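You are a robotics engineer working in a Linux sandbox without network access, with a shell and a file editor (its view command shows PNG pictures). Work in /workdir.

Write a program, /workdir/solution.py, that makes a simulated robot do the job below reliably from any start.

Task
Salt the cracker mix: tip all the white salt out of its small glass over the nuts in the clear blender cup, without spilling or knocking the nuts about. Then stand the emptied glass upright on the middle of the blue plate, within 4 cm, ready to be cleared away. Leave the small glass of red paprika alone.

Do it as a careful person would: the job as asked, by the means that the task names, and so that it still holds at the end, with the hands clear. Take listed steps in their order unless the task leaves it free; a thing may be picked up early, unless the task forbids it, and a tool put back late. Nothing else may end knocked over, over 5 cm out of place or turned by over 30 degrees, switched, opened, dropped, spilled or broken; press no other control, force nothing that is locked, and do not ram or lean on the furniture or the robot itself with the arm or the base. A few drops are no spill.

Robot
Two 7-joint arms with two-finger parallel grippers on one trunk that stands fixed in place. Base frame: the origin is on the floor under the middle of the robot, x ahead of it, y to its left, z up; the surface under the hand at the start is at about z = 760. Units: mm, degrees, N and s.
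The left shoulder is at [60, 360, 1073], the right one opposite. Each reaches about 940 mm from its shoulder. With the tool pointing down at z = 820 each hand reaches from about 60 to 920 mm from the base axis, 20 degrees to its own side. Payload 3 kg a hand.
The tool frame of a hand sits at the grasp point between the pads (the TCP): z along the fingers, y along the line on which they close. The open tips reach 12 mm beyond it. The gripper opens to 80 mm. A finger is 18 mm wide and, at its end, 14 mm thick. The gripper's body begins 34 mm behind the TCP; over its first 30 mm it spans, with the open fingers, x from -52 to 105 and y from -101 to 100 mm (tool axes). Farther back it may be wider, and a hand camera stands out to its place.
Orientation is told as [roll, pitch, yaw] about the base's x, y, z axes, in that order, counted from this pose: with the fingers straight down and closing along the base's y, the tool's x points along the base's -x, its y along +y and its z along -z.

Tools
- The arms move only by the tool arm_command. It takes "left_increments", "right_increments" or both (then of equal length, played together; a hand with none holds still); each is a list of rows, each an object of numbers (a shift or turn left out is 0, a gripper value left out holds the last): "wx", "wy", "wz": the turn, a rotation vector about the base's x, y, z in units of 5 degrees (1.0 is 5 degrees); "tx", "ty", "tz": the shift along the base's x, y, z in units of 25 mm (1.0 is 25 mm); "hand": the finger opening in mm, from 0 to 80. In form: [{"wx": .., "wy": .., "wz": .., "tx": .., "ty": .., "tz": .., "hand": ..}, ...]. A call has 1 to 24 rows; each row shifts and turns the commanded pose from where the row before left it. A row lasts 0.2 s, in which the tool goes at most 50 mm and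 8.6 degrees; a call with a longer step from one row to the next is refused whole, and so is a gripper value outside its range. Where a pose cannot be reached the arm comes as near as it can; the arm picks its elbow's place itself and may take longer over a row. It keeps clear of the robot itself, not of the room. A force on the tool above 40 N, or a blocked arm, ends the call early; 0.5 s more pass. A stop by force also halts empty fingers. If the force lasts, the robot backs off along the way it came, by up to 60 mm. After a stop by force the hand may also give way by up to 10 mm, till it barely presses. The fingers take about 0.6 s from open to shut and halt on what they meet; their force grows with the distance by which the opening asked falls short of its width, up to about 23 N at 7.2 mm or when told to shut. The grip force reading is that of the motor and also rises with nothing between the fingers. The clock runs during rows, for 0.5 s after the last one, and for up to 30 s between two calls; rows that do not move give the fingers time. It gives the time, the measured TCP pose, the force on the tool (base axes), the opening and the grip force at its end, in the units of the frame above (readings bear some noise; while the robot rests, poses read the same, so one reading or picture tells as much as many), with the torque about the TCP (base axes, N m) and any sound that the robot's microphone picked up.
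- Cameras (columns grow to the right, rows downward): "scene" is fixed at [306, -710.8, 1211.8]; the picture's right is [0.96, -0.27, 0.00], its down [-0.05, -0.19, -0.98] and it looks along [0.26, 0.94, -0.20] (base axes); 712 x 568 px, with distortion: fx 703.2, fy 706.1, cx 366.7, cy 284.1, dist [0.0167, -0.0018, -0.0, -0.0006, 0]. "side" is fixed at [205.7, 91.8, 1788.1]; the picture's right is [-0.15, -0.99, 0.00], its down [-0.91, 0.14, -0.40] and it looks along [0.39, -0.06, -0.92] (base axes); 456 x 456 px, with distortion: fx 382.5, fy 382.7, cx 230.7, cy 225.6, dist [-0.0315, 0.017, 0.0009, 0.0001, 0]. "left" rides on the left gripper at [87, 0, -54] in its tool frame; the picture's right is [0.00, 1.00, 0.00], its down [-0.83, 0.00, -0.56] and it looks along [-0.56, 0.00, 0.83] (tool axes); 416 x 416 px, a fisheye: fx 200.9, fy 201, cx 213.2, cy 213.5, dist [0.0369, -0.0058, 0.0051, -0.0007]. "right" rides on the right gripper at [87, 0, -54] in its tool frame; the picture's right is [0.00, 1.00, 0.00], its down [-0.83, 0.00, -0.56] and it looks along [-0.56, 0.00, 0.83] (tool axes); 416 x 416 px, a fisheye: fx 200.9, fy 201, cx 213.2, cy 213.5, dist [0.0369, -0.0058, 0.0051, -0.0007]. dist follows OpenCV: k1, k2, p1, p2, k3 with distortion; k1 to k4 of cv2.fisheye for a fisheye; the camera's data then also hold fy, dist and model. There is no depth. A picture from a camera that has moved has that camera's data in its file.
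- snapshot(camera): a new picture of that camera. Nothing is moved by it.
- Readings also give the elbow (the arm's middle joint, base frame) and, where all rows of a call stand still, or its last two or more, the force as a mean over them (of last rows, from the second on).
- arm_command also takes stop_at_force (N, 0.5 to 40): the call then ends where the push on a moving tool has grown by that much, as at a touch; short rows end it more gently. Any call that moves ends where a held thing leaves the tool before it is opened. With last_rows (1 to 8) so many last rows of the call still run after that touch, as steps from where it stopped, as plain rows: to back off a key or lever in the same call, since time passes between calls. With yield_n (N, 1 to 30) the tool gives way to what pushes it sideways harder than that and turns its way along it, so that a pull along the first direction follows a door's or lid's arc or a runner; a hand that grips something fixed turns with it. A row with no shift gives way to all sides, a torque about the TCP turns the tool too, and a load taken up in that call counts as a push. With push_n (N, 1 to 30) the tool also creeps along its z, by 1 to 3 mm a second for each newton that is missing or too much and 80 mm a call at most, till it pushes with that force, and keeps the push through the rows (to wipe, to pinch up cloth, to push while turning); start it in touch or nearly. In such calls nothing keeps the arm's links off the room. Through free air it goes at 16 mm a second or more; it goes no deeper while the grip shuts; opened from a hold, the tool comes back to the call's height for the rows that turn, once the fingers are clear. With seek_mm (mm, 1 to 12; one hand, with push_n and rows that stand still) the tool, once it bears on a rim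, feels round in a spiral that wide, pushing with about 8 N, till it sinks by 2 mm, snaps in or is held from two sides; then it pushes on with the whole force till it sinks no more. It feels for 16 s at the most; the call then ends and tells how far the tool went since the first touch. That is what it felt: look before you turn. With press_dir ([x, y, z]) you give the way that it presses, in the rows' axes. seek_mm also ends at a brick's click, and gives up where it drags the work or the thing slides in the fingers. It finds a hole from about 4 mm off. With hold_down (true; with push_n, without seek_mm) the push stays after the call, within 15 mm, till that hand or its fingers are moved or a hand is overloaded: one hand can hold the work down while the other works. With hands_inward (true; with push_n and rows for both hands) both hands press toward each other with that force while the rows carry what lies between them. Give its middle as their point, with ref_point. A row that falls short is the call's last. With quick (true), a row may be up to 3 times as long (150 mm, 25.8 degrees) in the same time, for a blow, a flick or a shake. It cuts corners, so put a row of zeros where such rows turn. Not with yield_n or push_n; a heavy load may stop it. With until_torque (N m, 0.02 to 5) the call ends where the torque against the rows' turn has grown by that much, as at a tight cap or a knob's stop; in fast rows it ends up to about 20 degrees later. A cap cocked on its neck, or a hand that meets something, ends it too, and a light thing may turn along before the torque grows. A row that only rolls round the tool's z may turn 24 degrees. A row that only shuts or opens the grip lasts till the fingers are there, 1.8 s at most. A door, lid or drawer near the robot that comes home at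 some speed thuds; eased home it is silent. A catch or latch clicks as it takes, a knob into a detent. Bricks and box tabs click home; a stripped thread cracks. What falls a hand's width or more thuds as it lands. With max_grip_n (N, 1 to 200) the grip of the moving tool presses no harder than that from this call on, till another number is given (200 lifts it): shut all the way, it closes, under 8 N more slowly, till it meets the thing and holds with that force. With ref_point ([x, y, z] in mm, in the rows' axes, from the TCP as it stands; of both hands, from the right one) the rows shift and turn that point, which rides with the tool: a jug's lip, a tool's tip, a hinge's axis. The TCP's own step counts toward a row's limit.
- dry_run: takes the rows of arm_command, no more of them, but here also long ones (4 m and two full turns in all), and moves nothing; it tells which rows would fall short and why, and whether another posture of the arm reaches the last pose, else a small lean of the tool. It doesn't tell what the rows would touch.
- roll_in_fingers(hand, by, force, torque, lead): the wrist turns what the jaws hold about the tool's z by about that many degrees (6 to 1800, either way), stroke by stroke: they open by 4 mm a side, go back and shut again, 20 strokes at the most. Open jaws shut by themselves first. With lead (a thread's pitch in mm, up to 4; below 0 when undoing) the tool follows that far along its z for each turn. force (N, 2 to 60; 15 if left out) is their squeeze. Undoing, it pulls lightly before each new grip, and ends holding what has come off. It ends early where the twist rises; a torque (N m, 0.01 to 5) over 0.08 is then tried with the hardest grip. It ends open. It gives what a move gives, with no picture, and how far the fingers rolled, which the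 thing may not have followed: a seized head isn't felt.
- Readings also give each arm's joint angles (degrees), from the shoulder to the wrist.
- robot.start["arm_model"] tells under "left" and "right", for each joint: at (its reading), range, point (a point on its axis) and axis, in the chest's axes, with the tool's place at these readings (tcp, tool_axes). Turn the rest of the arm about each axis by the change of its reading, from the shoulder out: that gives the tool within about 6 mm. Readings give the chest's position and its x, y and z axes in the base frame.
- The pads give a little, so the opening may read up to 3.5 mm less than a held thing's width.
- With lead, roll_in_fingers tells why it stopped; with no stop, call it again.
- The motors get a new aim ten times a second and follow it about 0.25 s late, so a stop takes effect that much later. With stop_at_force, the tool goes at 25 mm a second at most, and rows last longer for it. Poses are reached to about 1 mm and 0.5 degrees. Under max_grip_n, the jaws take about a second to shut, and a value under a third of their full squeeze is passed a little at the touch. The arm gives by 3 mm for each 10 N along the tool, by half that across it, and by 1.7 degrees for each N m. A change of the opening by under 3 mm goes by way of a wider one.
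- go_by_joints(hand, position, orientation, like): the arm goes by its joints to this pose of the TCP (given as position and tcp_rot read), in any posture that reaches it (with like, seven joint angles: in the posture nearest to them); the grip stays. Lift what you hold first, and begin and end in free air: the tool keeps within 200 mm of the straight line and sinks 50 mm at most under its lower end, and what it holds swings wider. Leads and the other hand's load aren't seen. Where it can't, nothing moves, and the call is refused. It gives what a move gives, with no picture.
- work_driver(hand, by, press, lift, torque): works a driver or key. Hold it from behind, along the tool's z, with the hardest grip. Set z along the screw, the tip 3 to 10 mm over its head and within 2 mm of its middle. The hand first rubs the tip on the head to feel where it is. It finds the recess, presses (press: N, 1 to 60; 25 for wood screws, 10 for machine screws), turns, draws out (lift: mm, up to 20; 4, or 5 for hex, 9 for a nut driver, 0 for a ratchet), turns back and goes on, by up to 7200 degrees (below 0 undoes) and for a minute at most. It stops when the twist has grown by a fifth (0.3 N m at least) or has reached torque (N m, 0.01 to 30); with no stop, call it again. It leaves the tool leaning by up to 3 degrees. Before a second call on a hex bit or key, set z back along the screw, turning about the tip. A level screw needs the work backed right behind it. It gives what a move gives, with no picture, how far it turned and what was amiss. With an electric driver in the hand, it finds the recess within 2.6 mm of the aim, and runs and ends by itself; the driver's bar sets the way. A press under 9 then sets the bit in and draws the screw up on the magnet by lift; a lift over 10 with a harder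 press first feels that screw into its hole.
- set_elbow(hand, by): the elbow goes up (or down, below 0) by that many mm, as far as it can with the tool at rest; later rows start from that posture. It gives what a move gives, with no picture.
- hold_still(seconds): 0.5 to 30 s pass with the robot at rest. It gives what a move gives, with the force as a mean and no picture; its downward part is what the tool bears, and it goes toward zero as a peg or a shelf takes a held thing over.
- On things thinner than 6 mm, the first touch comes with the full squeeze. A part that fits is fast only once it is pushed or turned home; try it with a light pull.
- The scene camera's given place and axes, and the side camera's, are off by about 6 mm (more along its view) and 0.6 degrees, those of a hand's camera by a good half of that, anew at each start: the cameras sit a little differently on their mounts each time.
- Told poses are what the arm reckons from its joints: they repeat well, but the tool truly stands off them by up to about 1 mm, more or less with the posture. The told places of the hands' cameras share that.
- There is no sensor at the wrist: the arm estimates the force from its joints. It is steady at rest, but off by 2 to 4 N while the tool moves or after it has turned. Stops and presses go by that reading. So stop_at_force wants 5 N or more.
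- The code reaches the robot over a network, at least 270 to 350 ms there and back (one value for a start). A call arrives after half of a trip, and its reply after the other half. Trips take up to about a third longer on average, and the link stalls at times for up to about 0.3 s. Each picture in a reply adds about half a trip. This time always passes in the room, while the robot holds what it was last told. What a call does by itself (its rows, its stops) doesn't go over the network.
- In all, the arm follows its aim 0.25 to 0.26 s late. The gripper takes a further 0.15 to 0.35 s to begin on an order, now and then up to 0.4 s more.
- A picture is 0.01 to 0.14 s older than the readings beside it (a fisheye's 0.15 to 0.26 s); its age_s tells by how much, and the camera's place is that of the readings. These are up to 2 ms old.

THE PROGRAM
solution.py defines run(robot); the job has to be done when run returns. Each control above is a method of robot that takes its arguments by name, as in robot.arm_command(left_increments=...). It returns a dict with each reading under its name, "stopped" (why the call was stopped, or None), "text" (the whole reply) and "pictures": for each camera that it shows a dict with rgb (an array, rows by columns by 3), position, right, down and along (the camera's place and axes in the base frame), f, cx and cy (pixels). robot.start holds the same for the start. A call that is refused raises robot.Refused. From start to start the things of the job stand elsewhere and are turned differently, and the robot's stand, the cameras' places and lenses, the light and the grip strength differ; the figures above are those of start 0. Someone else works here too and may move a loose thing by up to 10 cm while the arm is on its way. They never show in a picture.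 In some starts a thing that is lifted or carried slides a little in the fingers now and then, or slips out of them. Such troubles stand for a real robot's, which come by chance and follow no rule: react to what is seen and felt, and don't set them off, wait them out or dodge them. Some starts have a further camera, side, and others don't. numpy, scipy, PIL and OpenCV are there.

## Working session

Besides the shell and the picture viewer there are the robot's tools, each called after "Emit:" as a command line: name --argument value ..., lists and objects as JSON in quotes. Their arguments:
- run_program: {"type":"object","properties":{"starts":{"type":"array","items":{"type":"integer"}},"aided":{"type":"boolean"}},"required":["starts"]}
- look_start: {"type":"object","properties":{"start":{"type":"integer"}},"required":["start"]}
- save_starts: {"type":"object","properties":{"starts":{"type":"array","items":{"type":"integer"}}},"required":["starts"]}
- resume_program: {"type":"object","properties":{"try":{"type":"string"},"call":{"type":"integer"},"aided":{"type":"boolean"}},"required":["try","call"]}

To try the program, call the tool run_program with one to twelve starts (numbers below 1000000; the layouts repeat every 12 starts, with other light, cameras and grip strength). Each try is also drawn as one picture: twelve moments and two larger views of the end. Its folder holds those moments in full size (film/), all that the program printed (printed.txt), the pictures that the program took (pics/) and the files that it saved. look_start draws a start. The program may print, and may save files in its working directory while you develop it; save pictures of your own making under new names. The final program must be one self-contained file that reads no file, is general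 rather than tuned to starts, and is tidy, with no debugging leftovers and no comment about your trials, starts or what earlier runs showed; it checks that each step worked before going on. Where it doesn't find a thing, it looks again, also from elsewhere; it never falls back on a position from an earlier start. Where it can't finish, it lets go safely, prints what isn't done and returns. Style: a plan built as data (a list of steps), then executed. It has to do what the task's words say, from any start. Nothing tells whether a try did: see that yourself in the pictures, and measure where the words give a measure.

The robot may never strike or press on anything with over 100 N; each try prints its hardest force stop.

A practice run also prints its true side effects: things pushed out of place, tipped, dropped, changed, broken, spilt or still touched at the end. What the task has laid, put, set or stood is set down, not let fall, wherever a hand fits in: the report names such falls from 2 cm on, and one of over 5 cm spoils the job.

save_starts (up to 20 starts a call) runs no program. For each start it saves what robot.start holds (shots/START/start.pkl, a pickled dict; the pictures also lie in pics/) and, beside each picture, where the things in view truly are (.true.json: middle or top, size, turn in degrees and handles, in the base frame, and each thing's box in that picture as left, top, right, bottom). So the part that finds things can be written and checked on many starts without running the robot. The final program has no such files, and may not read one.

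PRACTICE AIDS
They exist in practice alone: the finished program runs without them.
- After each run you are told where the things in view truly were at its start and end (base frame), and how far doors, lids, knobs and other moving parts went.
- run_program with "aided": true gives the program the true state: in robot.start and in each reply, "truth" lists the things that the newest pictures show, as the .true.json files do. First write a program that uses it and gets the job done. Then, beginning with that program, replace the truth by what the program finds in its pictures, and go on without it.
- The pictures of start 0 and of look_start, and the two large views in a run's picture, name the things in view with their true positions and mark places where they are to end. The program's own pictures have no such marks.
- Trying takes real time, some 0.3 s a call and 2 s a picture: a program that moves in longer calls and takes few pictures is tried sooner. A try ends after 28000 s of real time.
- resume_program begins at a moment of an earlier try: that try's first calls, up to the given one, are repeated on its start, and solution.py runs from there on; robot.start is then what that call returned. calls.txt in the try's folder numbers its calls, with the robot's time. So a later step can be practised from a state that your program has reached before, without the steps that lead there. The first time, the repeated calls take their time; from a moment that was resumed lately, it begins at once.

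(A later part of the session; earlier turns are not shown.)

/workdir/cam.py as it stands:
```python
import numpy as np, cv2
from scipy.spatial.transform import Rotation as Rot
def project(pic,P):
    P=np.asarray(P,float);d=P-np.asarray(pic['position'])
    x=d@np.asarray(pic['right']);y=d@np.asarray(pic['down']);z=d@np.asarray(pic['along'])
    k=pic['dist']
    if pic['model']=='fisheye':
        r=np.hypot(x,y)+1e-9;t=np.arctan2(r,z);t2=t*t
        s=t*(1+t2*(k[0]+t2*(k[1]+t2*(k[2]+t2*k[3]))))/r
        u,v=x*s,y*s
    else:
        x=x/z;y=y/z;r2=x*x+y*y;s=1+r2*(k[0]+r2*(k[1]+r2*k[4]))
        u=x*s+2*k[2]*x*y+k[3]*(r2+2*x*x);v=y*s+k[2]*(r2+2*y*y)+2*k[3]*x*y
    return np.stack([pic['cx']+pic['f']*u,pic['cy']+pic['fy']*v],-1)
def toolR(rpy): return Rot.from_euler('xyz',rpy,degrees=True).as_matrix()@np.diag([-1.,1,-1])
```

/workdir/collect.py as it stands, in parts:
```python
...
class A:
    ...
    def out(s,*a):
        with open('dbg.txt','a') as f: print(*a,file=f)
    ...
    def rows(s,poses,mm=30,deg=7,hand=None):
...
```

Emit:
run_program --starts '[24,25,26,27,28,29,30,31,32,33,34,35]' --aided true

```text
start 24: the program ran to its end; ended at 57 s after 33 calls; force stops 0; side effects: none; picture: runs/004_start24/film.png
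truly, at the start (base frame, mm): salt glass middle [731.0, 79.0, 816.0], turned -10.0 degrees; blender cup middle [748.0, -49.0, 838.0], turned -90.0 degrees; side plate top [448.0, 185.0, 766.0], turned 20.0 degrees
truly, at the end (base frame, mm): salt glass middle [449.0, 183.0, 794.0], turned -23.0 degrees; blender cup middle [748.0, -49.0, 838.0], turned -90.0 degrees; side plate top [448.0, 185.0, 766.0], turned 20.0 degrees; side plate middle [448.0, 185.0, 770.0], turned 20.0 degrees; blender beater middle [660.0, 370.0, 788.0], turned to -0.0 degrees (shut 0.0, open 360.0); black blender lid middle [660.0, 370.0, 783.0], turned -70.0 degrees; macadamia nut middle [724.0, -30.0, 865.0], turned 160.0 degrees; macadamia nut middle [736.0, -17.0, 861.0], turned 24.0 degrees; macadamia nut middle [718.0, -47.0, 866.0], turned 6.0 degrees; macadamia nut middle [753.0, -14.0, 864.0], turned 174.0 degrees; macadamia nut middle [742.0, -27.0, 853.0], turned 10.0 degrees; macadamia nut middle [741.0, -44.0, 860.0], turned 30.0 degrees; macadamia nut middle [720.0, -71.0, 860.0], turned 117.0 degrees; macadamia nut middle [732.0, -62.0, 859.0], turned 166.0 degrees; macadamia nut middle [758.0, -32.0, 860.0], turned 38.0 degrees; macadamia nut middle [772.0, -19.0, 861.0], turned -33.0 degrees
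truly, parts that move: blender beater turns from 0 (shut) to 360 (open) degrees: -0 at the start, -0 to -0 on the way, -0 at the end; pulse button slides from 0 (shut) to 3 (open) mm: -0 at the start, -0 to -0 on the way, -0 at the end
az -57 clear 59.1 slack 174.5

start 25: the program ran to its end; ended at 57 s after 34 calls; force stops 0; side effects: none; picture: runs/004_start25/film.png
truly, at the start (base frame, mm): salt glass middle [746.0, 39.0, 816.0], turned 167.0 degrees; blender cup middle [798.0, -49.0, 838.0], turned -90.0 degrees; side plate top [511.0, -88.0, 766.0], turned 6.0 degrees; sponge middle [675.0, -435.0, 776.0]; macadamia nut middle [774.0, -31.0, 865.0], turned 160.0 degrees; macadamia nut middle [768.0, -47.0, 867.0], turned 6.0 degrees; macadamia nut middle [786.0, -17.0, 861.0], turned 24.0 degrees; dehydrator heat dial middle [929.0, -492.0, 975.0], turned to 0.0 degrees (shut 0.0, open 300.0); macadamia nut middle [803.0, -14.0, 864.0], turned 174.0 degrees; macadamia nut middle [792.0, -27.0, 854.0], turned 9.0 degrees
truly, at the end (base frame, mm): salt glass middle [512.0, -91.0, 794.0], turned 137.0 degrees; blender cup middle [798.0, -49.0, 838.0], turned -90.0 degrees; side plate top [511.0, -88.0, 766.0], turned 5.0 degrees; side plate middle [511.0, -88.0, 770.0], turned 5.0 degrees; macadamia nut middle [768.0, -46.0, 866.0], turned 7.0 degrees; macadamia nut middle [770.0, -71.0, 860.0], turned 117.0 degrees; macadamia nut middle [774.0, -30.0, 865.0], turned 162.0 degrees; macadamia nut middle [782.0, -62.0, 859.0], turned 165.0 degrees; macadamia nut middle [786.0, -17.0, 860.0], turned 24.0 degrees; macadamia nut middle [788.0, -82.0, 862.0], turned 100.0 degrees; macadamia nut middle [791.0, -44.0, 860.0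], turned 30.0 degrees; macadamia nut middle [792.0, -27.0, 853.0], turned 10.0 degrees; macadamia nut middle [803.0, -67.0, 862.0], turned 31.0 degrees; macadamia nut middle [804.0, -86.0, 871.0], turned 179.0 degrees; teaspoon middle [747.0, -153.0, 795.0], turned 36.0 degrees; macadamia nut middle [803.0, -14.0, 864.0], turned 174.0 degrees
truly, parts that move: dehydrator heat dial turns from 0 (shut) to 300 (open) degrees: 0 at the start, 0 to 0 on the way, 0 at the end
az -59 clear 48.5 slack 146.0

start 26: the program ran to its end; ended at 61 s after 33 calls; force stops 0; side effects: none; picture: runs/004_start26/film.png
truly, at the start (base frame, mm): salt glass middle [881.0, 53.0, 816.0], turned 34.0 degrees; blender cup middle [798.0, -49.0, 838.0], turned -90.0 degrees; side plate top [477.0, 379.0, 766.0], turned 82.0 degrees; macadamia nut middle [768.0, -47.0, 867.0], turned 6.0 degrees; macadamia nut middle [770.0, -71.0, 861.0], turned 117.0 degrees; macadamia nut middle [774.0, -31.0, 865.0], turned 160.0 degrees; macadamia nut middle [782.0, -61.0, 859.0], turned 166.0 degrees; macadamia nut middle [788.0, -82.0, 862.0], turned 95.0 degrees; macadamia nut middle [786.0, -18.0, 861.0], turned 24.0 degrees; macadamia nut middle [791.0, -44.0, 860.0], turned 30.0 degrees; macadamia nut middle [804.0, -86.0, 871.0], turned 177.0 degrees; macadamia nut middle [802.0, -66.0, 862.0], turned 25.0 degrees; macadamia nut middle [792.0, -27.0, 854.0], turned 9.0 degrees; macadamia nut middle [803.0, -14.0, 864.0], turned 174.0 degrees; macadamia nut middle [808.0, -33.0, 861.0], turned 39.0 degrees; macadamia nut middle [809.0, -47.0, 857.0], turned 50.0 degrees
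truly, at the end (base frame, mm): salt glass middle [479.0, 378.0, 794.0], turned 59.0 degrees; blender cup middle [798.0, -49.0, 838.0], turned -90.0 degrees; side plate top [477.0, 379.0, 766.0], turned 82.0 degrees; side plate middle [477.0, 379.0, 770.0], turned 82.0 degrees; blender beater middle [710.0, 370.0, 788.0], turned to -0.0 degrees (shut 0.0, open 360.0); black blender lid middle [710.0, 370.0, 783.0], turned -70.0 degrees; wooden spatula middle [670.0, 640.0, 766.0], turned -82.0 degrees; pulse button middle [817.0, 483.0, 804.0], slid to -0.0 (shut 0.0, open 3.0); macadamia nut middle [768.0, -47.0, 866.0], turned 6.0 degrees; blender switch middle [809.0, 527.0, 804.0], turned to 0.0 degrees (shut 0.0, open 60.0); macadamia nut middle [770.0, -71.0, 860.0], turned 117.0 degrees; macadamia nut middle [774.0, -30.0, 865.0], turned 161.0 degrees; macadamia nut middle [782.0, -62.0, 859.0], turned 165.0 degrees; macadamia nut middle [788.0, -82.0, 862.0], turned 99.0 degrees; macadamia nut middle [786.0, -18.0, 860.0], turned 24.0 degrees; macadamia nut middle [791.0, -44.0, 860.0], turned 30.0 degrees
truly, parts that move: blender beater turns from 0 (shut) to 360 (open) degrees: -0 at the start, -0 to -0 on the way, -0 at the end; pulse button slides from 0 (shut) to 3 (open) mm: -0 at the start, -0 to -0 on the way, -0 at the end; blender switch turns from 0 (shut) to 60 (open) degrees: 0 at the start, 0 to 0 on the way, 0 at the end
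az -59 clear 22.1 slack 27.4

start 27: the program ran to its end; ended at 62 s after 34 calls; force stops 0; side effects: none; picture: runs/004_start27/film.png
truly, at the start (base frame, mm): salt glass middle [823.0, -56.0, 816.0], turned -26.0 degrees; blender cup middle [798.0, -149.0, 838.0], turned -90.0 degrees; side plate top [443.0, 107.0, 766.0], turned -157.0 degrees; macadamia nut middle [770.0, -171.0, 861.0], turned 117.0 degrees; macadamia nut middle [768.0, -147.0, 867.0], turned 6.0 degrees; macadamia nut middle [788.0, -181.0, 862.0], turned 95.0 degrees; macadamia nut middle [804.0, -186.0, 871.0], turned 177.0 degrees; macadamia nut middle [782.0, -161.0, 859.0], turned 166.0 degrees; macadamia nut middle [774.0, -131.0, 865.0], turned 160.0 degrees
truly, at the end (base frame, mm): salt glass middle [445.0, 107.0, 794.0], turned -27.0 degrees; blender cup middle [798.0, -149.0, 838.0], turned -90.0 degrees; side plate top [443.0, 108.0, 766.0], turned -156.0 degrees; side plate middle [443.0, 108.0, 770.0], turned -156.0 degrees; blender beater middle [710.0, 270.0, 788.0], turned to -0.0 degrees (shut 0.0, open 360.0); black blender lid middle [710.0, 270.0, 783.0], turned -70.0 degrees; macadamia nut middle [774.0, -130.0, 865.0], turned 161.0 degrees; macadamia nut middle [786.0, -117.0, 861.0], turned 24.0 degrees; macadamia nut middle [770.0, -171.0, 860.0], turned 117.0 degrees; macadamia nut middle [768.0, -147.0, 866.0], turned 6.0 degrees; macadamia nut middle [788.0, -181.0, 862.0], turned 96.0 degrees; macadamia nut middle [804.0, -186.0, 871.0], turned 178.0 degrees; macadamia nut middle [782.0, -162.0, 859.0], turned 166.0 degrees; macadamia nut middle [792.0, -127.0, 853.0], turned 10.0 degrees; macadamia nut middle [803.0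, -114.0, 864.0], turned 174.0 degrees
truly, parts that move: blender beater turns from 0 (shut) to 360 (open) degrees: -0 at the start, -0 to -0 on the way, -0 at the end
az -71 clear 22.3 slack 29.6

start 28: the program ran to its end; ended at 58 s after 33 calls; force stops 0; side effects: none; picture: runs/004_start28/film.png
truly, at the start (base frame, mm): salt glass middle [878.0, -9.0, 816.0], turned -146.0 degrees; blender cup middle [848.0, -99.0, 838.0], turned -90.0 degrees; side plate top [502.0, -38.0, 766.0], turned 175.0 degrees; blender beater middle [760.0, 320.0, 788.0], turned to -0.0 degrees (shut 0.0, open 360.0); black blender lid middle [760.0, 320.0, 783.0], turned -70.0 degrees; macadamia nut middle [824.0, -81.0, 865.0], turned 160.0 degrees; macadamia nut middle [836.0, -67.0, 861.0], turned 24.0 degrees; macadamia nut middle [853.0, -64.0, 864.0], turned 174.0 degrees; macadamia nut middle [818.0, -97.0, 867.0], turned 6.0 degrees; macadamia nut middle [842.0, -77.0, 854.0], turned 9.0 degrees; macadamia nut middle [841.0, -94.0, 860.0], turned 30.0 degrees; macadamia nut middle [872.0, -69.0, 861.0], turned -33.0 degrees; macadamia nut middle [858.0, -82.0, 861.0], turned 39.0 degrees; macadamia nut middle [860.0, -69.0, 850.0], turned -135.0 degrees
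truly, at the end (base frame, mm): salt glass middle [502.0, -40.0, 794.0], turned -168.0 degrees; blender cup middle [848.0, -99.0, 838.0], turned -90.0 degrees; side plate top [502.0, -38.0, 766.0], turned 175.0 degrees; side plate middle [502.0, -38.0, 770.0], turned 175.0 degrees; macadamia nut middle [818.0, -97.0, 866.0], turned 6.0 degrees; macadamia nut middle [824.0, -80.0, 865.0], turned 161.0 degrees; macadamia nut middle [836.0, -67.0, 860.0], turned 24.0 degrees; macadamia nut middle [820.0, -121.0, 860.0], turned 117.0 degrees; macadamia nut middle [832.0, -112.0, 859.0], turned 165.0 degrees; macadamia nut middle [842.0, -77.0, 853.0], turned 10.0 degrees; macadamia nut middle [841.0, -94.0, 860.0], turned 30.0 degrees; macadamia nut middle [853.0, -64.0, 864.0], turned 174.0 degrees; macadamia nut middle [838.0, -132.0, 862.0], turned 99.0 degrees; macadamia nut middle [858.0, -82.0, 860.0], turned 38.0 degrees; macadamia nut middle [860.0, -69.0, 850.0], turned -136.0 degrees; macadamia nut middle [853.0, -116.0, 862.0], turned 31.0 degrees
truly, parts that move: blender beater turns from 0 (shut) to 360 (open) degrees: -0 at the start, -0 to -0 on the way, -0 at the end
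az -60 clear 12.3 slack 9.4

start 29: the program ran to its end; ended at 59 s after 34 calls; force stops 0; side effects: none; picture: runs/004_start29/film.png
truly, at the start (base frame, mm): salt glass middle [734.0, 40.0, 816.0], turned 102.0 degrees; blender cup middle [798.0, -99.0, 838.0], turned -90.0 degrees; side plate top [454.0, 132.0, 766.0], turned -21.0 degrees; side plate middle [454.0, 132.0, 770.0], turned -21.0 degrees; macadamia nut middle [804.0, -136.0, 871.0], turned 177.0 degrees; blender beater middle [710.0, 320.0, 788.0], turned to -0.0 degrees (shut 0.0, open 360.0); macadamia nut middle [770.0, -121.0, 861.0], turned 117.0 degrees; macadamia nut middle [788.0, -131.0, 862.0], turned 95.0 degrees
truly, at the end (base frame, mm): salt glass middle [455.0, 129.0, 794.0], turned 81.0 degrees; blender cup middle [798.0, -99.0, 838.0], turned -90.0 degrees; side plate top [454.0, 132.0, 766.0], turned -21.0 degrees; side plate middle [454.0, 132.0, 770.0], turned -21.0 degrees; blender beater middle [710.0, 320.0, 788.0], turned to -0.0 degrees (shut 0.0, open 360.0); black blender lid middle [710.0, 320.0, 783.0], turned -70.0 degrees; macadamia nut middle [774.0, -80.0, 865.0], turned 161.0 degrees; macadamia nut middle [786.0, -67.0, 861.0], turned 24.0 degrees; macadamia nut middle [768.0, -97.0, 866.0], turned 6.0 degrees; macadamia nut middle [803.0, -64.0, 864.0], turned 174.0 degrees; macadamia nut middle [791.0, -94.0, 860.0], turned 29.0 degrees; macadamia nut middle [770.0, -121.0, 860.0], turned 117.0 degrees; macadamia nut middle [782.0, -112.0, 859.0], turned 166.0 degrees; macadamia nut middle [808.0, -82.0, 860.0], turned 38.0 degrees; macadamia nut middle [804.0, -136.0, 871.0], turned 177.0 degrees; macadamia nut middle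 [822.0, -69.0, 861.0], turned -33.0 degrees
truly, parts that move: blender beater turns from 0 (shut) to 360 (open) degrees: -0 at the start, -0 to -0 on the way, -0 at the end
az -59 clear 94.8 slack 156.7

start 30: the program ran to its end; ended at 57 s after 34 calls; force stops 0; side effects: none; picture: runs/004_start30/film.png
truly, at the start (base frame, mm): salt glass middle [891.0, 40.0, 816.0], turned 109.0 degrees; blender cup middle [848.0, -99.0, 838.0], turned -90.0 degrees; side plate top [545.0, -51.0, 766.0], turned 111.0 degrees
truly, at the end (base frame, mm): salt glass middle [546.0, -53.0, 794.0], turned 79.0 degrees; blender cup middle [848.0, -99.0, 838.0], turned -90.0 degrees; side plate top [545.0, -51.0, 766.0], turned 111.0 degrees; side plate middle [545.0, -51.0, 770.0], turned 111.0 degrees; macadamia nut middle [818.0, -96.0, 866.0], turned 7.0 degrees; macadamia nut middle [824.0, -80.0, 865.0], turned 161.0 degrees; macadamia nut middle [819.0, -102.0, 848.0], turned 174.0 degrees; macadamia nut middle [836.0, -67.0, 860.0], turned 24.0 degrees; macadamia nut middle [820.0, -121.0, 860.0], turned 117.0 degrees; macadamia nut middle [832.0, -112.0, 859.0], turned 165.0 degrees; macadamia nut middle [842.0, -77.0, 853.0], turned 10.0 degrees; macadamia nut middle [841.0, -94.0, 860.0], turned 30.0 degrees; macadamia nut middle [853.0, -64.0, 864.0], turned 174.0 degrees; macadamia nut middle [838.0, -132.0, 862.0], turned 99.0 degrees; macadamia nut middle [858.0, -82.0, 860.0], turned 39.0 degrees; macadamia nut middle [860.0, -69.0, 850.0], turned -136.0 degrees
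truly, parts that move: blender beater turns from 0 (shut) to 360 (open) degrees: -0 at the start, -0 to -0 on the way, -0 at the end
az -55 clear 59.7 slack 17.9

start 31: the program ran to its end; ended at 58 s after 33 calls; force stops 0; side effects: none; picture: runs/004_start31/film.png
truly, at the start (base frame, mm): salt glass middle [723.0, -22.0, 816.0], turned -51.0 degrees; blender cup middle [798.0, -149.0, 838.0], turned -90.0 degrees; side plate top [520.0, -109.0, 766.0], turned 91.0 degrees; blender beater middle [710.0, 270.0, 788.0], turned to -0.0 degrees (shut 0.0, open 360.0)
truly, at the end (base frame, mm): salt glass middle [521.0, -101.0, 794.0], turned -76.0 degrees; blender cup middle [798.0, -149.0, 838.0], turned -90.0 degrees; side plate top [520.0, -100.0, 766.0], turned 90.0 degrees; side plate middle [520.0, -100.0, 770.0], turned 90.0 degrees; macadamia nut middle [768.0, -146.0, 866.0], turned 7.0 degrees; macadamia nut middle [774.0, -130.0, 865.0], turned 162.0 degrees; macadamia nut middle [770.0, -171.0, 860.0], turned 117.0 degrees; macadamia nut middle [786.0, -117.0, 860.0], turned 24.0 degrees; macadamia nut middle [782.0, -162.0, 859.0], turned 165.0 degrees; macadamia nut middle [792.0, -127.0, 853.0], turned 10.0 degrees; macadamia nut middle [791.0, -144.0, 860.0], turned 29.0 degrees; macadamia nut middle [803.0, -114.0, 864.0], turned 174.0 degrees; macadamia nut middle [788.0, -182.0, 862.0], turned 99.0 degrees; macadamia nut middle [808.0, -132.0, 860.0], turned 39.0 degrees; macadamia nut middle [803.0, -167.0, 862.0], turned 31.0 degrees; macadamia nut middle [809.0, -147.0, 857.0], turned 50.0 degrees
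truly, parts that move: blender beater turns from 0 (shut) to 360 (open) degrees: -0 at the start, -0 to -0 on the way, -0 at the end
az -64 clear 90.1 slack 138.5

start 32: the program ran to its end; ended at 58 s after 34 calls; force stops 0; side effects: none; picture: runs/004_start32/film.png
truly, at the start (base frame, mm): salt glass middle [796.0, -5.0, 816.0], turned 54.0 degrees; blender cup middle [798.0, -99.0, 838.0], turned -90.0 degrees; side plate top [512.0, 59.0, 766.0], turned -23.0 degrees; macadamia nut middle [770.0, -121.0, 861.0], turned 117.0 degrees; macadamia nut middle [788.0, -131.0, 862.0], turned 95.0 degrees; macadamia nut middle [768.0, -97.0, 867.0], turned 6.0 degrees; macadamia nut middle [804.0, -136.0, 871.0], turned 177.0 degrees; macadamia nut middle [782.0, -111.0, 859.0], turned 166.0 degrees; macadamia nut middle [774.0, -81.0, 865.0], turned 160.0 degrees; macadamia nut middle [802.0, -116.0, 862.0], turned 25.0 degrees
truly, at the end (base frame, mm): salt glass middle [515.0, 60.0, 794.0], turned 25.0 degrees; blender cup middle [798.0, -99.0, 838.0], turned -90.0 degrees; side plate top [511.0, 64.0, 766.0], turned -22.0 degrees; side plate middle [511.0, 64.0, 770.0], turned -22.0 degrees; macadamia nut middle [774.0, -80.0, 865.0], turned 161.0 degrees; macadamia nut middle [786.0, -67.0, 860.0], turned 24.0 degrees; macadamia nut middle [768.0, -96.0, 866.0], turned 6.0 degrees; blender beater middle [710.0, 320.0, 788.0], turned to -0.0 degrees (shut 0.0, open 360.0); black blender lid middle [710.0, 320.0, 783.0], turned -70.0 degrees; macadamia nut middle [792.0, -77.0, 853.0], turned 10.0 degrees; macadamia nut middle [803.0, -64.0, 864.0], turned 174.0 degrees; macadamia nut middle [770.0, -121.0, 860.0],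 turned 117.0 degrees; macadamia nut middle [791.0, -94.0, 860.0], turned 29.0 degrees; macadamia nut middle [782.0, -112.0, 859.0], turned 165.0 degrees; macadamia nut middle [810.0, -69.0, 850.0], turned -136.0 degrees; macadamia nut middle [808.0, -82.0, 860.0], turned 38.0 degrees
truly, parts that move: blender beater turns from 0 (shut) to 360 (open) degrees: -0 at the start, -0 to -0 on the way, -0 at the end
az -60 clear 24.7 slack 84.4

start 33: the program ran to its end; ended at 60 s after 33 calls; force stops 0; side effects: none; picture: runs/004_start33/film.png
truly, at the start (base frame, mm): salt glass middle [851.0, 32.0, 816.0], turned 52.0 degrees; blender cup middle [798.0, -99.0, 838.0], turned -90.0 degrees; side plate top [452.0, 58.0, 766.0], turned -107.0 degrees; side plate middle [452.0, 58.0, 770.0], turned -107.0 degrees; macadamia nut middle [804.0, -136.0, 871.0], turned 177.0 degrees; macadamia nut middle [770.0, -121.0, 861.0], turned 117.0 degrees; macadamia nut middle [788.0, -132.0, 862.0], turned 95.0 degrees; macadamia nut middle [768.0, -97.0, 867.0], turned 6.0 degrees
truly, at the end (base frame, mm): salt glass middle [453.0, 58.0, 794.0], turned 20.0 degrees; blender cup middle [798.0, -99.0, 838.0], turned -90.0 degrees; side plate top [450.0, 65.0, 766.0], turned -108.0 degrees; side plate middle [450.0, 65.0, 770.0], turned -108.0 degrees; blender beater middle [710.0, 320.0, 788.0], turned to -0.0 degrees (shut 0.0, open 360.0); black blender lid middle [710.0, 320.0, 783.0], turned -70.0 degrees; macadamia nut middle [774.0, -80.0, 865.0], turned 161.0 degrees; macadamia nut middle [768.0, -97.0, 866.0], turned 6.0 degrees; macadamia nut middle [786.0, -68.0, 860.0], turned 24.0 degrees; macadamia nut middle [792.0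, -78.0, 853.0], turned 10.0 degrees; macadamia nut middle [770.0, -121.0, 860.0], turned 117.0 degrees; macadamia nut middle [803.0, -64.0, 864.0], turned 174.0 degrees; macadamia nut middle [791.0, -94.0, 860.0], turned 30.0 degrees; macadamia nut middle [782.0, -112.0, 859.0], turned 165.0 degrees; macadamia nut middle [808.0, -83.0, 860.0], turned 39.0 degrees; macadamia nut middle [788.0, -132.0, 862.0], turned 100.0 degrees
truly, parts that move: blender beater turns from 0 (shut) to 360 (open) degrees: -0 at the start, -0 to -0 on the way, -0 at the end
az -57 clear 54.3 slack 50.9

start 34: the program ran to its end; ended at 58 s after 34 calls; force stops 0; side effects: none; picture: runs/004_start34/film.png
truly, at the start (base frame, mm): salt glass middle [730.0, -2.0, 816.0], turned 128.0 degrees; blender cup middle [798.0, -149.0, 838.0], turned -90.0 degrees; side plate top [480.0, 180.0, 766.0], turned -95.0 degrees; macadamia nut middle [768.0, -147.0, 867.0], turned 6.0 degrees; macadamia nut middle [770.0, -171.0, 861.0], turned 117.0 degrees; macadamia nut middle [804.0, -186.0, 871.0], turned 177.0 degrees; macadamia nut middle [788.0, -182.0, 862.0], turned 95.0 degrees; macadamia nut middle [774.0, -131.0, 865.0], turned 160.0 degrees; macadamia nut middle [782.0, -161.0, 859.0], turned 166.0 degrees; macadamia nut middle [802.0, -166.0, 862.0], turned 25.0 degrees; macadamia nut middle [791.0, -144.0, 860.0], turned 30.0 degrees; macadamia nut middle [824.0, -181.0, 870.0], turned 39.0 degrees; macadamia nut middle [786.0, -118.0, 861.0], turned 24.0 degrees; macadamia nut middle [822.0, -160.0, 868.0], turned -2.0 degrees; macadamia nut middle [821.0, -143.0, 868.0], turned -2.0 degrees; macadamia nut middle [813.0, -183.0, 855.0],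 turned 1.0 degrees
truly, at the end (base frame, mm): salt glass middle [481.0, 177.0, 794.0], turned 121.0 degrees; blender cup middle [798.0, -149.0, 838.0], turned -90.0 degrees; side plate top [480.0, 180.0, 766.0], turned -95.0 degrees; side plate middle [480.0, 180.0, 770.0], turned -95.0 degrees; blender beater middle [710.0, 270.0, 788.0], turned to -0.0 degrees (shut 0.0, open 360.0); black blender lid middle [710.0, 270.0, 783.0], turned -70.0 degrees; macadamia nut middle [768.0, -147.0, 866.0], turned 6.0 degrees; macadamia nut middle [770.0, -171.0, 860.0], turned 117.0 degrees; macadamia nut middle [804.0, -186.0, 871.0], turned 179.0 degrees; macadamia nut middle [788.0, -182.0, 862.0], turned 100.0 degrees; macadamia nut middle [774.0, -130.0, 865.0], turned 161.0 degrees; macadamia nut middle [782.0, -162.0, 859.0], turned 165.0 degrees; macadamia nut middle [803.0, -167.0, 862.0], turned 31.0 degrees; macadamia nut middle [791.0, -144.0, 860.0], turned 30.0 degrees; macadamia nut middle [823.0, -181.0, 870.0], turned 41.0 degrees; macadamia nut middle [786.0, -118.0, 861.0], turned 24.0 degrees
truly, parts that move: blender beater turns from 0 (shut) to 360 (open) degrees: -0 at the start, -0 to -0 on the way, -0 at the end
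az -62 clear 105.2 slack 142.0

start 35: the program ran to its end; ended at 56 s after 33 calls; force stops 0; side effects: none; picture: runs/004_start35/film.png
truly, at the start (base frame, mm): salt glass middle [792.0, -58.0, 816.0], turned 155.0 degrees; blender cup middle [798.0, -149.0, 838.0], turned -90.0 degrees; side plate top [525.0, -162.0, 766.0], turned -3.0 degrees
truly, at the end (base frame, mm): salt glass middle [524.0, -164.0, 794.0], turned 125.0 degrees; blender cup middle [798.0, -149.0, 838.0], turned -90.0 degrees; side plate top [525.0, -162.0, 766.0], turned -3.0 degrees; side plate middle [525.0, -162.0, 770.0], turned -3.0 degrees; macadamia nut middle [768.0, -146.0, 866.0], turned 7.0 degrees; macadamia nut middle [774.0, -130.0, 865.0], turned 162.0 degrees; macadamia nut middle [770.0, -171.0, 860.0], turned 117.0 degrees; macadamia nut middle [782.0, -162.0, 859.0], turned 165.0 degrees; macadamia nut middle [786.0, -117.0, 860.0], turned 24.0 degrees; macadamia nut middle [791.0, -144.0, 860.0], turned 30.0 degrees; macadamia nut middle [788.0, -182.0, 862.0], turned 99.0 degrees; macadamia nut middle [792.0, -127.0, 853.0], turned 10.0 degrees; macadamia nut middle [803.0, -114.0, 864.0], turned 174.0 degrees; macadamia nut middle [803.0, -167.0, 862.0], turned 31.0 degrees; macadamia nut middle [808.0, -132.0, 860.0], turned 39.0 degrees; macadamia nut middle [804.0, -186.0, 871.0], turned 179.0 degrees
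truly, parts that move: blender beater turns from 0 (shut) to 360 (open) degrees: -0 at the start, -0 to -0 on the way, -0 at the end
az -64 clear 26.2 slack 63.8
```

```bash
cd /workdir; cat > tr.py <<'E'
import pickle,sys,glob,numpy as np
from cam import *
for d in sorted(glob.glob(sys.argv[1])):
    log=pickle.load(open(d+'/log.pkl','rb'));T={};out=[]
    for tag,c,r,last in log:
        for t in r['truth']:
            if 'nut' not in t['name']: T.setdefault(t['name'],{}).update(t)
        p=np.array(last['left_position']);R=toolR(last['left_tcp_rot'])
        g=(T['salt glass']['centre']-p)@R
        if tag in('in','lift','near','tilt','poured','plate','above','touch'): out.append('%s(%.0f,%.0f|%d)'%(tag[:2],g[0],g[2],T['salt glass']['tilt']))
        if tag in('above','touch','end'): out.append('P%d,%d'%tuple(T['side plate']['top'][:2]))
        if tag=='touch': out.append('z%.1f %s'%(p[2],'S' if last['stopped'] else '-'))
    print(d[-2:],' '.join(out))
E
python3 tr.py 'runs/004_*'; tail -12 runs/004_start31/dbg.txt | cut -c1-170
```

```text
24 in(-12,8|0) li(-12,8|0) ne(-12,8|1) ti(-12,8|60) po(-13,8|127) pl(-13,8|0) ab(-12,8|1) P448,185 to(-13,8|1) P448,185 z808.7 S P448,185
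25 in(-11,8|0) li(-11,8|0) ne(-11,8|1) ti(-12,9|61) po(-12,8|127) pl(-11,8|0) ab(-11,8|0) P511,-88 to(-11,8|0) P511,-88 z807.5 S P511,-88
26 in(-12,8|0) li(-14,9|1) ne(-13,9|1) ti(-9,9|61) po(-10,8|129) pl(-7,7|1) ab(-5,6|2) P477,379 to(-5,6|2) P477,379 z801.9 S P477,379
27 in(-11,8|0) li(-12,8|1) ne(-12,8|0) ti(-11,7|61) po(-12,8|128) pl(-5,4|2) ab(-1,3|2) P443,107 to(-2,3|2) P443,107 z797.6 S P443,108
28 in(-10,7|0) li(-11,7|0) ne(-12,9|0) ti(-13,8|61) po(-12,9|128) pl(-12,8|1) ab(-12,9|1) P502,-38 to(-11,8|1) P502,-38 z808.4 S P502,-38
29 in(-11,7|0) li(-11,7|1) ne(-10,7|1) ti(-10,8|61) po(-11,8|127) pl(-9,7|1) ab(-8,7|1) P454,132 to(-8,7|1) P454,132 z804.7 S P454,132
30 in(-12,7|0) li(-12,7|0) ne(-12,8|0) ti(-13,8|61) po(-12,8|128) pl(-12,8|0) ab(-13,7|0) P545,-51 to(-13,7|0) P545,-51 z808.6 S P545,-51
31 in(-11,7|0) li(-11,7|0) ne(-11,8|0) ti(-9,5|61) po(-5,4|129) pl(0,1|2) ab(0,2|3) P520,-109 to(-0,1|3) P520,-109 z795.8 - P520,-100
32 in(-12,7|0) li(-10,6|1) ne(-10,7|1) ti(-10,7|60) po(-11,6|128) pl(-0,3|5) ab(0,3|5) P512,59 to(-1,4|5) P512,59 z797.1 - P511,64
33 in(-12,8|0) li(-10,7|0) ne(-11,8|0) ti(-12,8|61) po(-10,7|127) pl(0,3|8) ab(1,4|8) P452,58 to(1,4|7) P452,58 z796.2 - P450,65
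34 in(-11,8|0) li(-12,8|1) ne(-11,8|1) ti(-10,8|61) po(-9,9|127) pl(-11,9|1) ab(-12,9|1) P480,180 to(-12,8|1) P480,180 z808.1 S P480,180
35 in(-12,7|0) li(-11,7|1) ne(-11,7|1) ti(-12,8|61) po(-11,7|128) pl(-11,8|1) ab(-11,7|1) P525,-162 to(-12,7|1) P525,-162 z807.8 S P525,-162
above t 45.9 [520.1, -109.0, 852.6] q [34, 34, 3, 114, 108, 50, 32] w 36.3 39.1 F [-1.7, 2.3, -0.9] None [] []
    miss [ 0.1  0.  -0.4] 0.3
     above glass [520.0, -111.0, 852.0] 3 in tool [0.3 0.1 2.1] cup [798.0, -149.0, 838.0] plate [520.0, -109.0, 766.0]
near t 48.1 [520.3, -109.2, 816.5] q [34, 39, 3, 112, 109, 50, 30] w 36.3 38.7 F [-1.1, 2.3, 0.6] None [] []
    miss [ 0.3 -0.2  0.5] 0.3
touch t 53.2 [520.6, -109.0, 795.8] q [33, 42, 4, 110, 110, 51, 28] w 36.3 39.0 F [0.1, -0.9, -2.2] None [] []
    miss [ 0.6  0.  -0.2] 0.4
     touch glass [521.0, -110.0, 795.0] 3 in tool [-0.3 -0.4  1.2] cup [798.0, -149.0, 838.0] plate [520.0, -109.0, 766.0]
open t 55.2 [520.5, -108.9, 795.8] q [33, 42, 4, 110, 110, 51, 27] w 70.3 0.1 F [0.1, -0.9, -1.7] None [] []
away t 57.7 [521.4, -74.1, 915.3] q [30, 24, 4, 121, 102, 50, 37] w 70.3 0.0 F [1.2, -1.5, -1.4] None [] []
    miss [ 0.6 -0.2 -0.5] 0.1
     end glass [521.0, -101.0, 794.0] 0 in tool [-99.9   0.6  73.9] cup [798.0, -149.0, 838.0] plate [520.0, -100.0, 766.0]
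```

```bash
cd /workdir && for d in runs/003_* runs/004_*; do echo -n "${d#runs/} "; grep -E "^(shut|lift|near|tilt|tilt2|pour|back|carry|above|touch) t" $d/dbg.txt | sed -E 's/^([a-z0-9]+) t .* w ([0-9.]+) ([0-9.]+) F.*/\2/' | tr '\n' ' '; grep -E "^shut t" $d/dbg.txt | sed -E 's/.* w ([0-9.]+) ([0-9.]+) F.*/ force \2/'; done
```

```text
003_start11 38.9 38.9 38.9 38.9 38.9 38.9 38.9 38.9 38.9 38.9 38.9  force 22.1
003_start2 39.1 39.1 39.1 39.1 39.1 39.1 39.1 39.1 39.1 38.8 38.8 38.8  force 26.2
003_start4 38.9 39.8 39.4 38.9 38.9 38.8 38.8 37.7 37.7 37.7 37.7  force 31.2
004_start24 39.2 39.2 38.8 39.2 38.8 38.8 38.8 38.8 38.8 38.8 38.8  force 29.1
004_start25 38.6 38.6 38.6 38.6 38.6 38.6 38.6 38.6 38.6 38.6 38.6 38.6  force 33.4
004_start26 38.9 39.4 39.0 38.0 38.0 38.0 38.0 37.4 37.0 37.0 37.0  force 41.7
004_start27 39.0 39.0 39.0 39.0 39.0 39.0 39.0 39.0 37.4 36.7 36.7 36.7  force 22.3
004_start28 38.6 38.6 39.0 39.0 39.0 39.0 39.0 38.7 38.6 38.6 38.6  force 28.3
004_start29 39.2 39.2 39.2 38.8 38.8 38.4 38.4 38.4 38.0 38.0 38.0 38.0  force 21.0
004_start30 38.8 38.8 38.8 38.8 38.8 38.8 38.8 38.8 38.8 38.8 38.8 38.8  force 43.4
004_start31 38.7 38.7 38.7 38.1 37.4 37.4 36.3 36.3 36.3 36.3 36.3  force 39.0
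004_start32 39.1 38.7 38.7 38.7 38.7 38.7 38.7 36.7 36.4 36.4 36.4 36.4  force 31.8
004_start33 38.8 38.8 38.8 38.8 38.8 38.4 37.2 36.1 36.1 36.1 36.1  force 38.2
004_start34 38.9 38.9 38.9 38.9 38.9 38.6 38.6 38.6 38.6 38.6 38.6 38.6  force 44.1
004_start35 38.8 38.8 38.8 38.8 38.8 38.8 38.8 38.8 38.8 38.8 38.8  force 40.9
```

```bash
cd /workdir && cat > data.py <<'E'
import pickle,glob,numpy as np
from cam import *
def load(pat=('runs/003_*','runs/004_*')):
    out={}
    for p in pat:
      for d in sorted(glob.glob(p)):
        log=pickle.load(open(d+'/log.pkl','rb'));T={};V=[]
        for tag,c,r,last in log:
            for t in r.get('truth',[]):
                if 'nut' not in t['name']: T[t['name']]={**T.get(t['name'],{}),**t}
            if c!='left': continue
            V.append(dict(tag=tag,pic=r['pictures'][c],p=np.array(last['left_position']),R=toolR(last['left_tcp_rot']),w=last['left_grip_width'],T=dict(T)))
        out[d.split('/')[-1]]=V
    return out
def rect(pic,c,half,step):
    a=np.arange(-half,half+1e-6,step);X,Y=np.meshgrid(a,a,indexing='ij')
    U=project(pic,np.stack([c[0]+X,c[1]+Y,c[2]+0*X],-1)).astype(np.float32)
    return cv2.remap(pic['rgb'],U[...,0],U[...,1],cv2.INTER_CUBIC)
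E
cat > t8.py <<'E'
from data import *
D=load();rows=[]
for tag in ('survey','survey2','hover','low','in'):
    r=[]
    for k,V in list(D.items())[3:]:
        v=[v for v in V if v['tag']==tag][0];g=np.array(v['T']['salt glass']['centre'])+[0,0,28]
        r.append(rect(v['pic'],g,36,.45)[:,:,::-1])
    rows.append(np.hstack(r))
for tag in ('survey','hover','near','tilt'):
    r=[]
    for k,V in list(D.items())[3:]:
        v=[v for v in V if v['tag']==tag][0];g=np.array(v['T']['blender cup']['centre'])+[0,0,50]
        r.append(rect(v['pic'],g,72,.9)[:,:,::-1])
    rows.append(np.hstack(r))
cv2.imwrite('v/z.png',np.vstack(rows))
E
python3 t8.py
```

```text
(no output)
```

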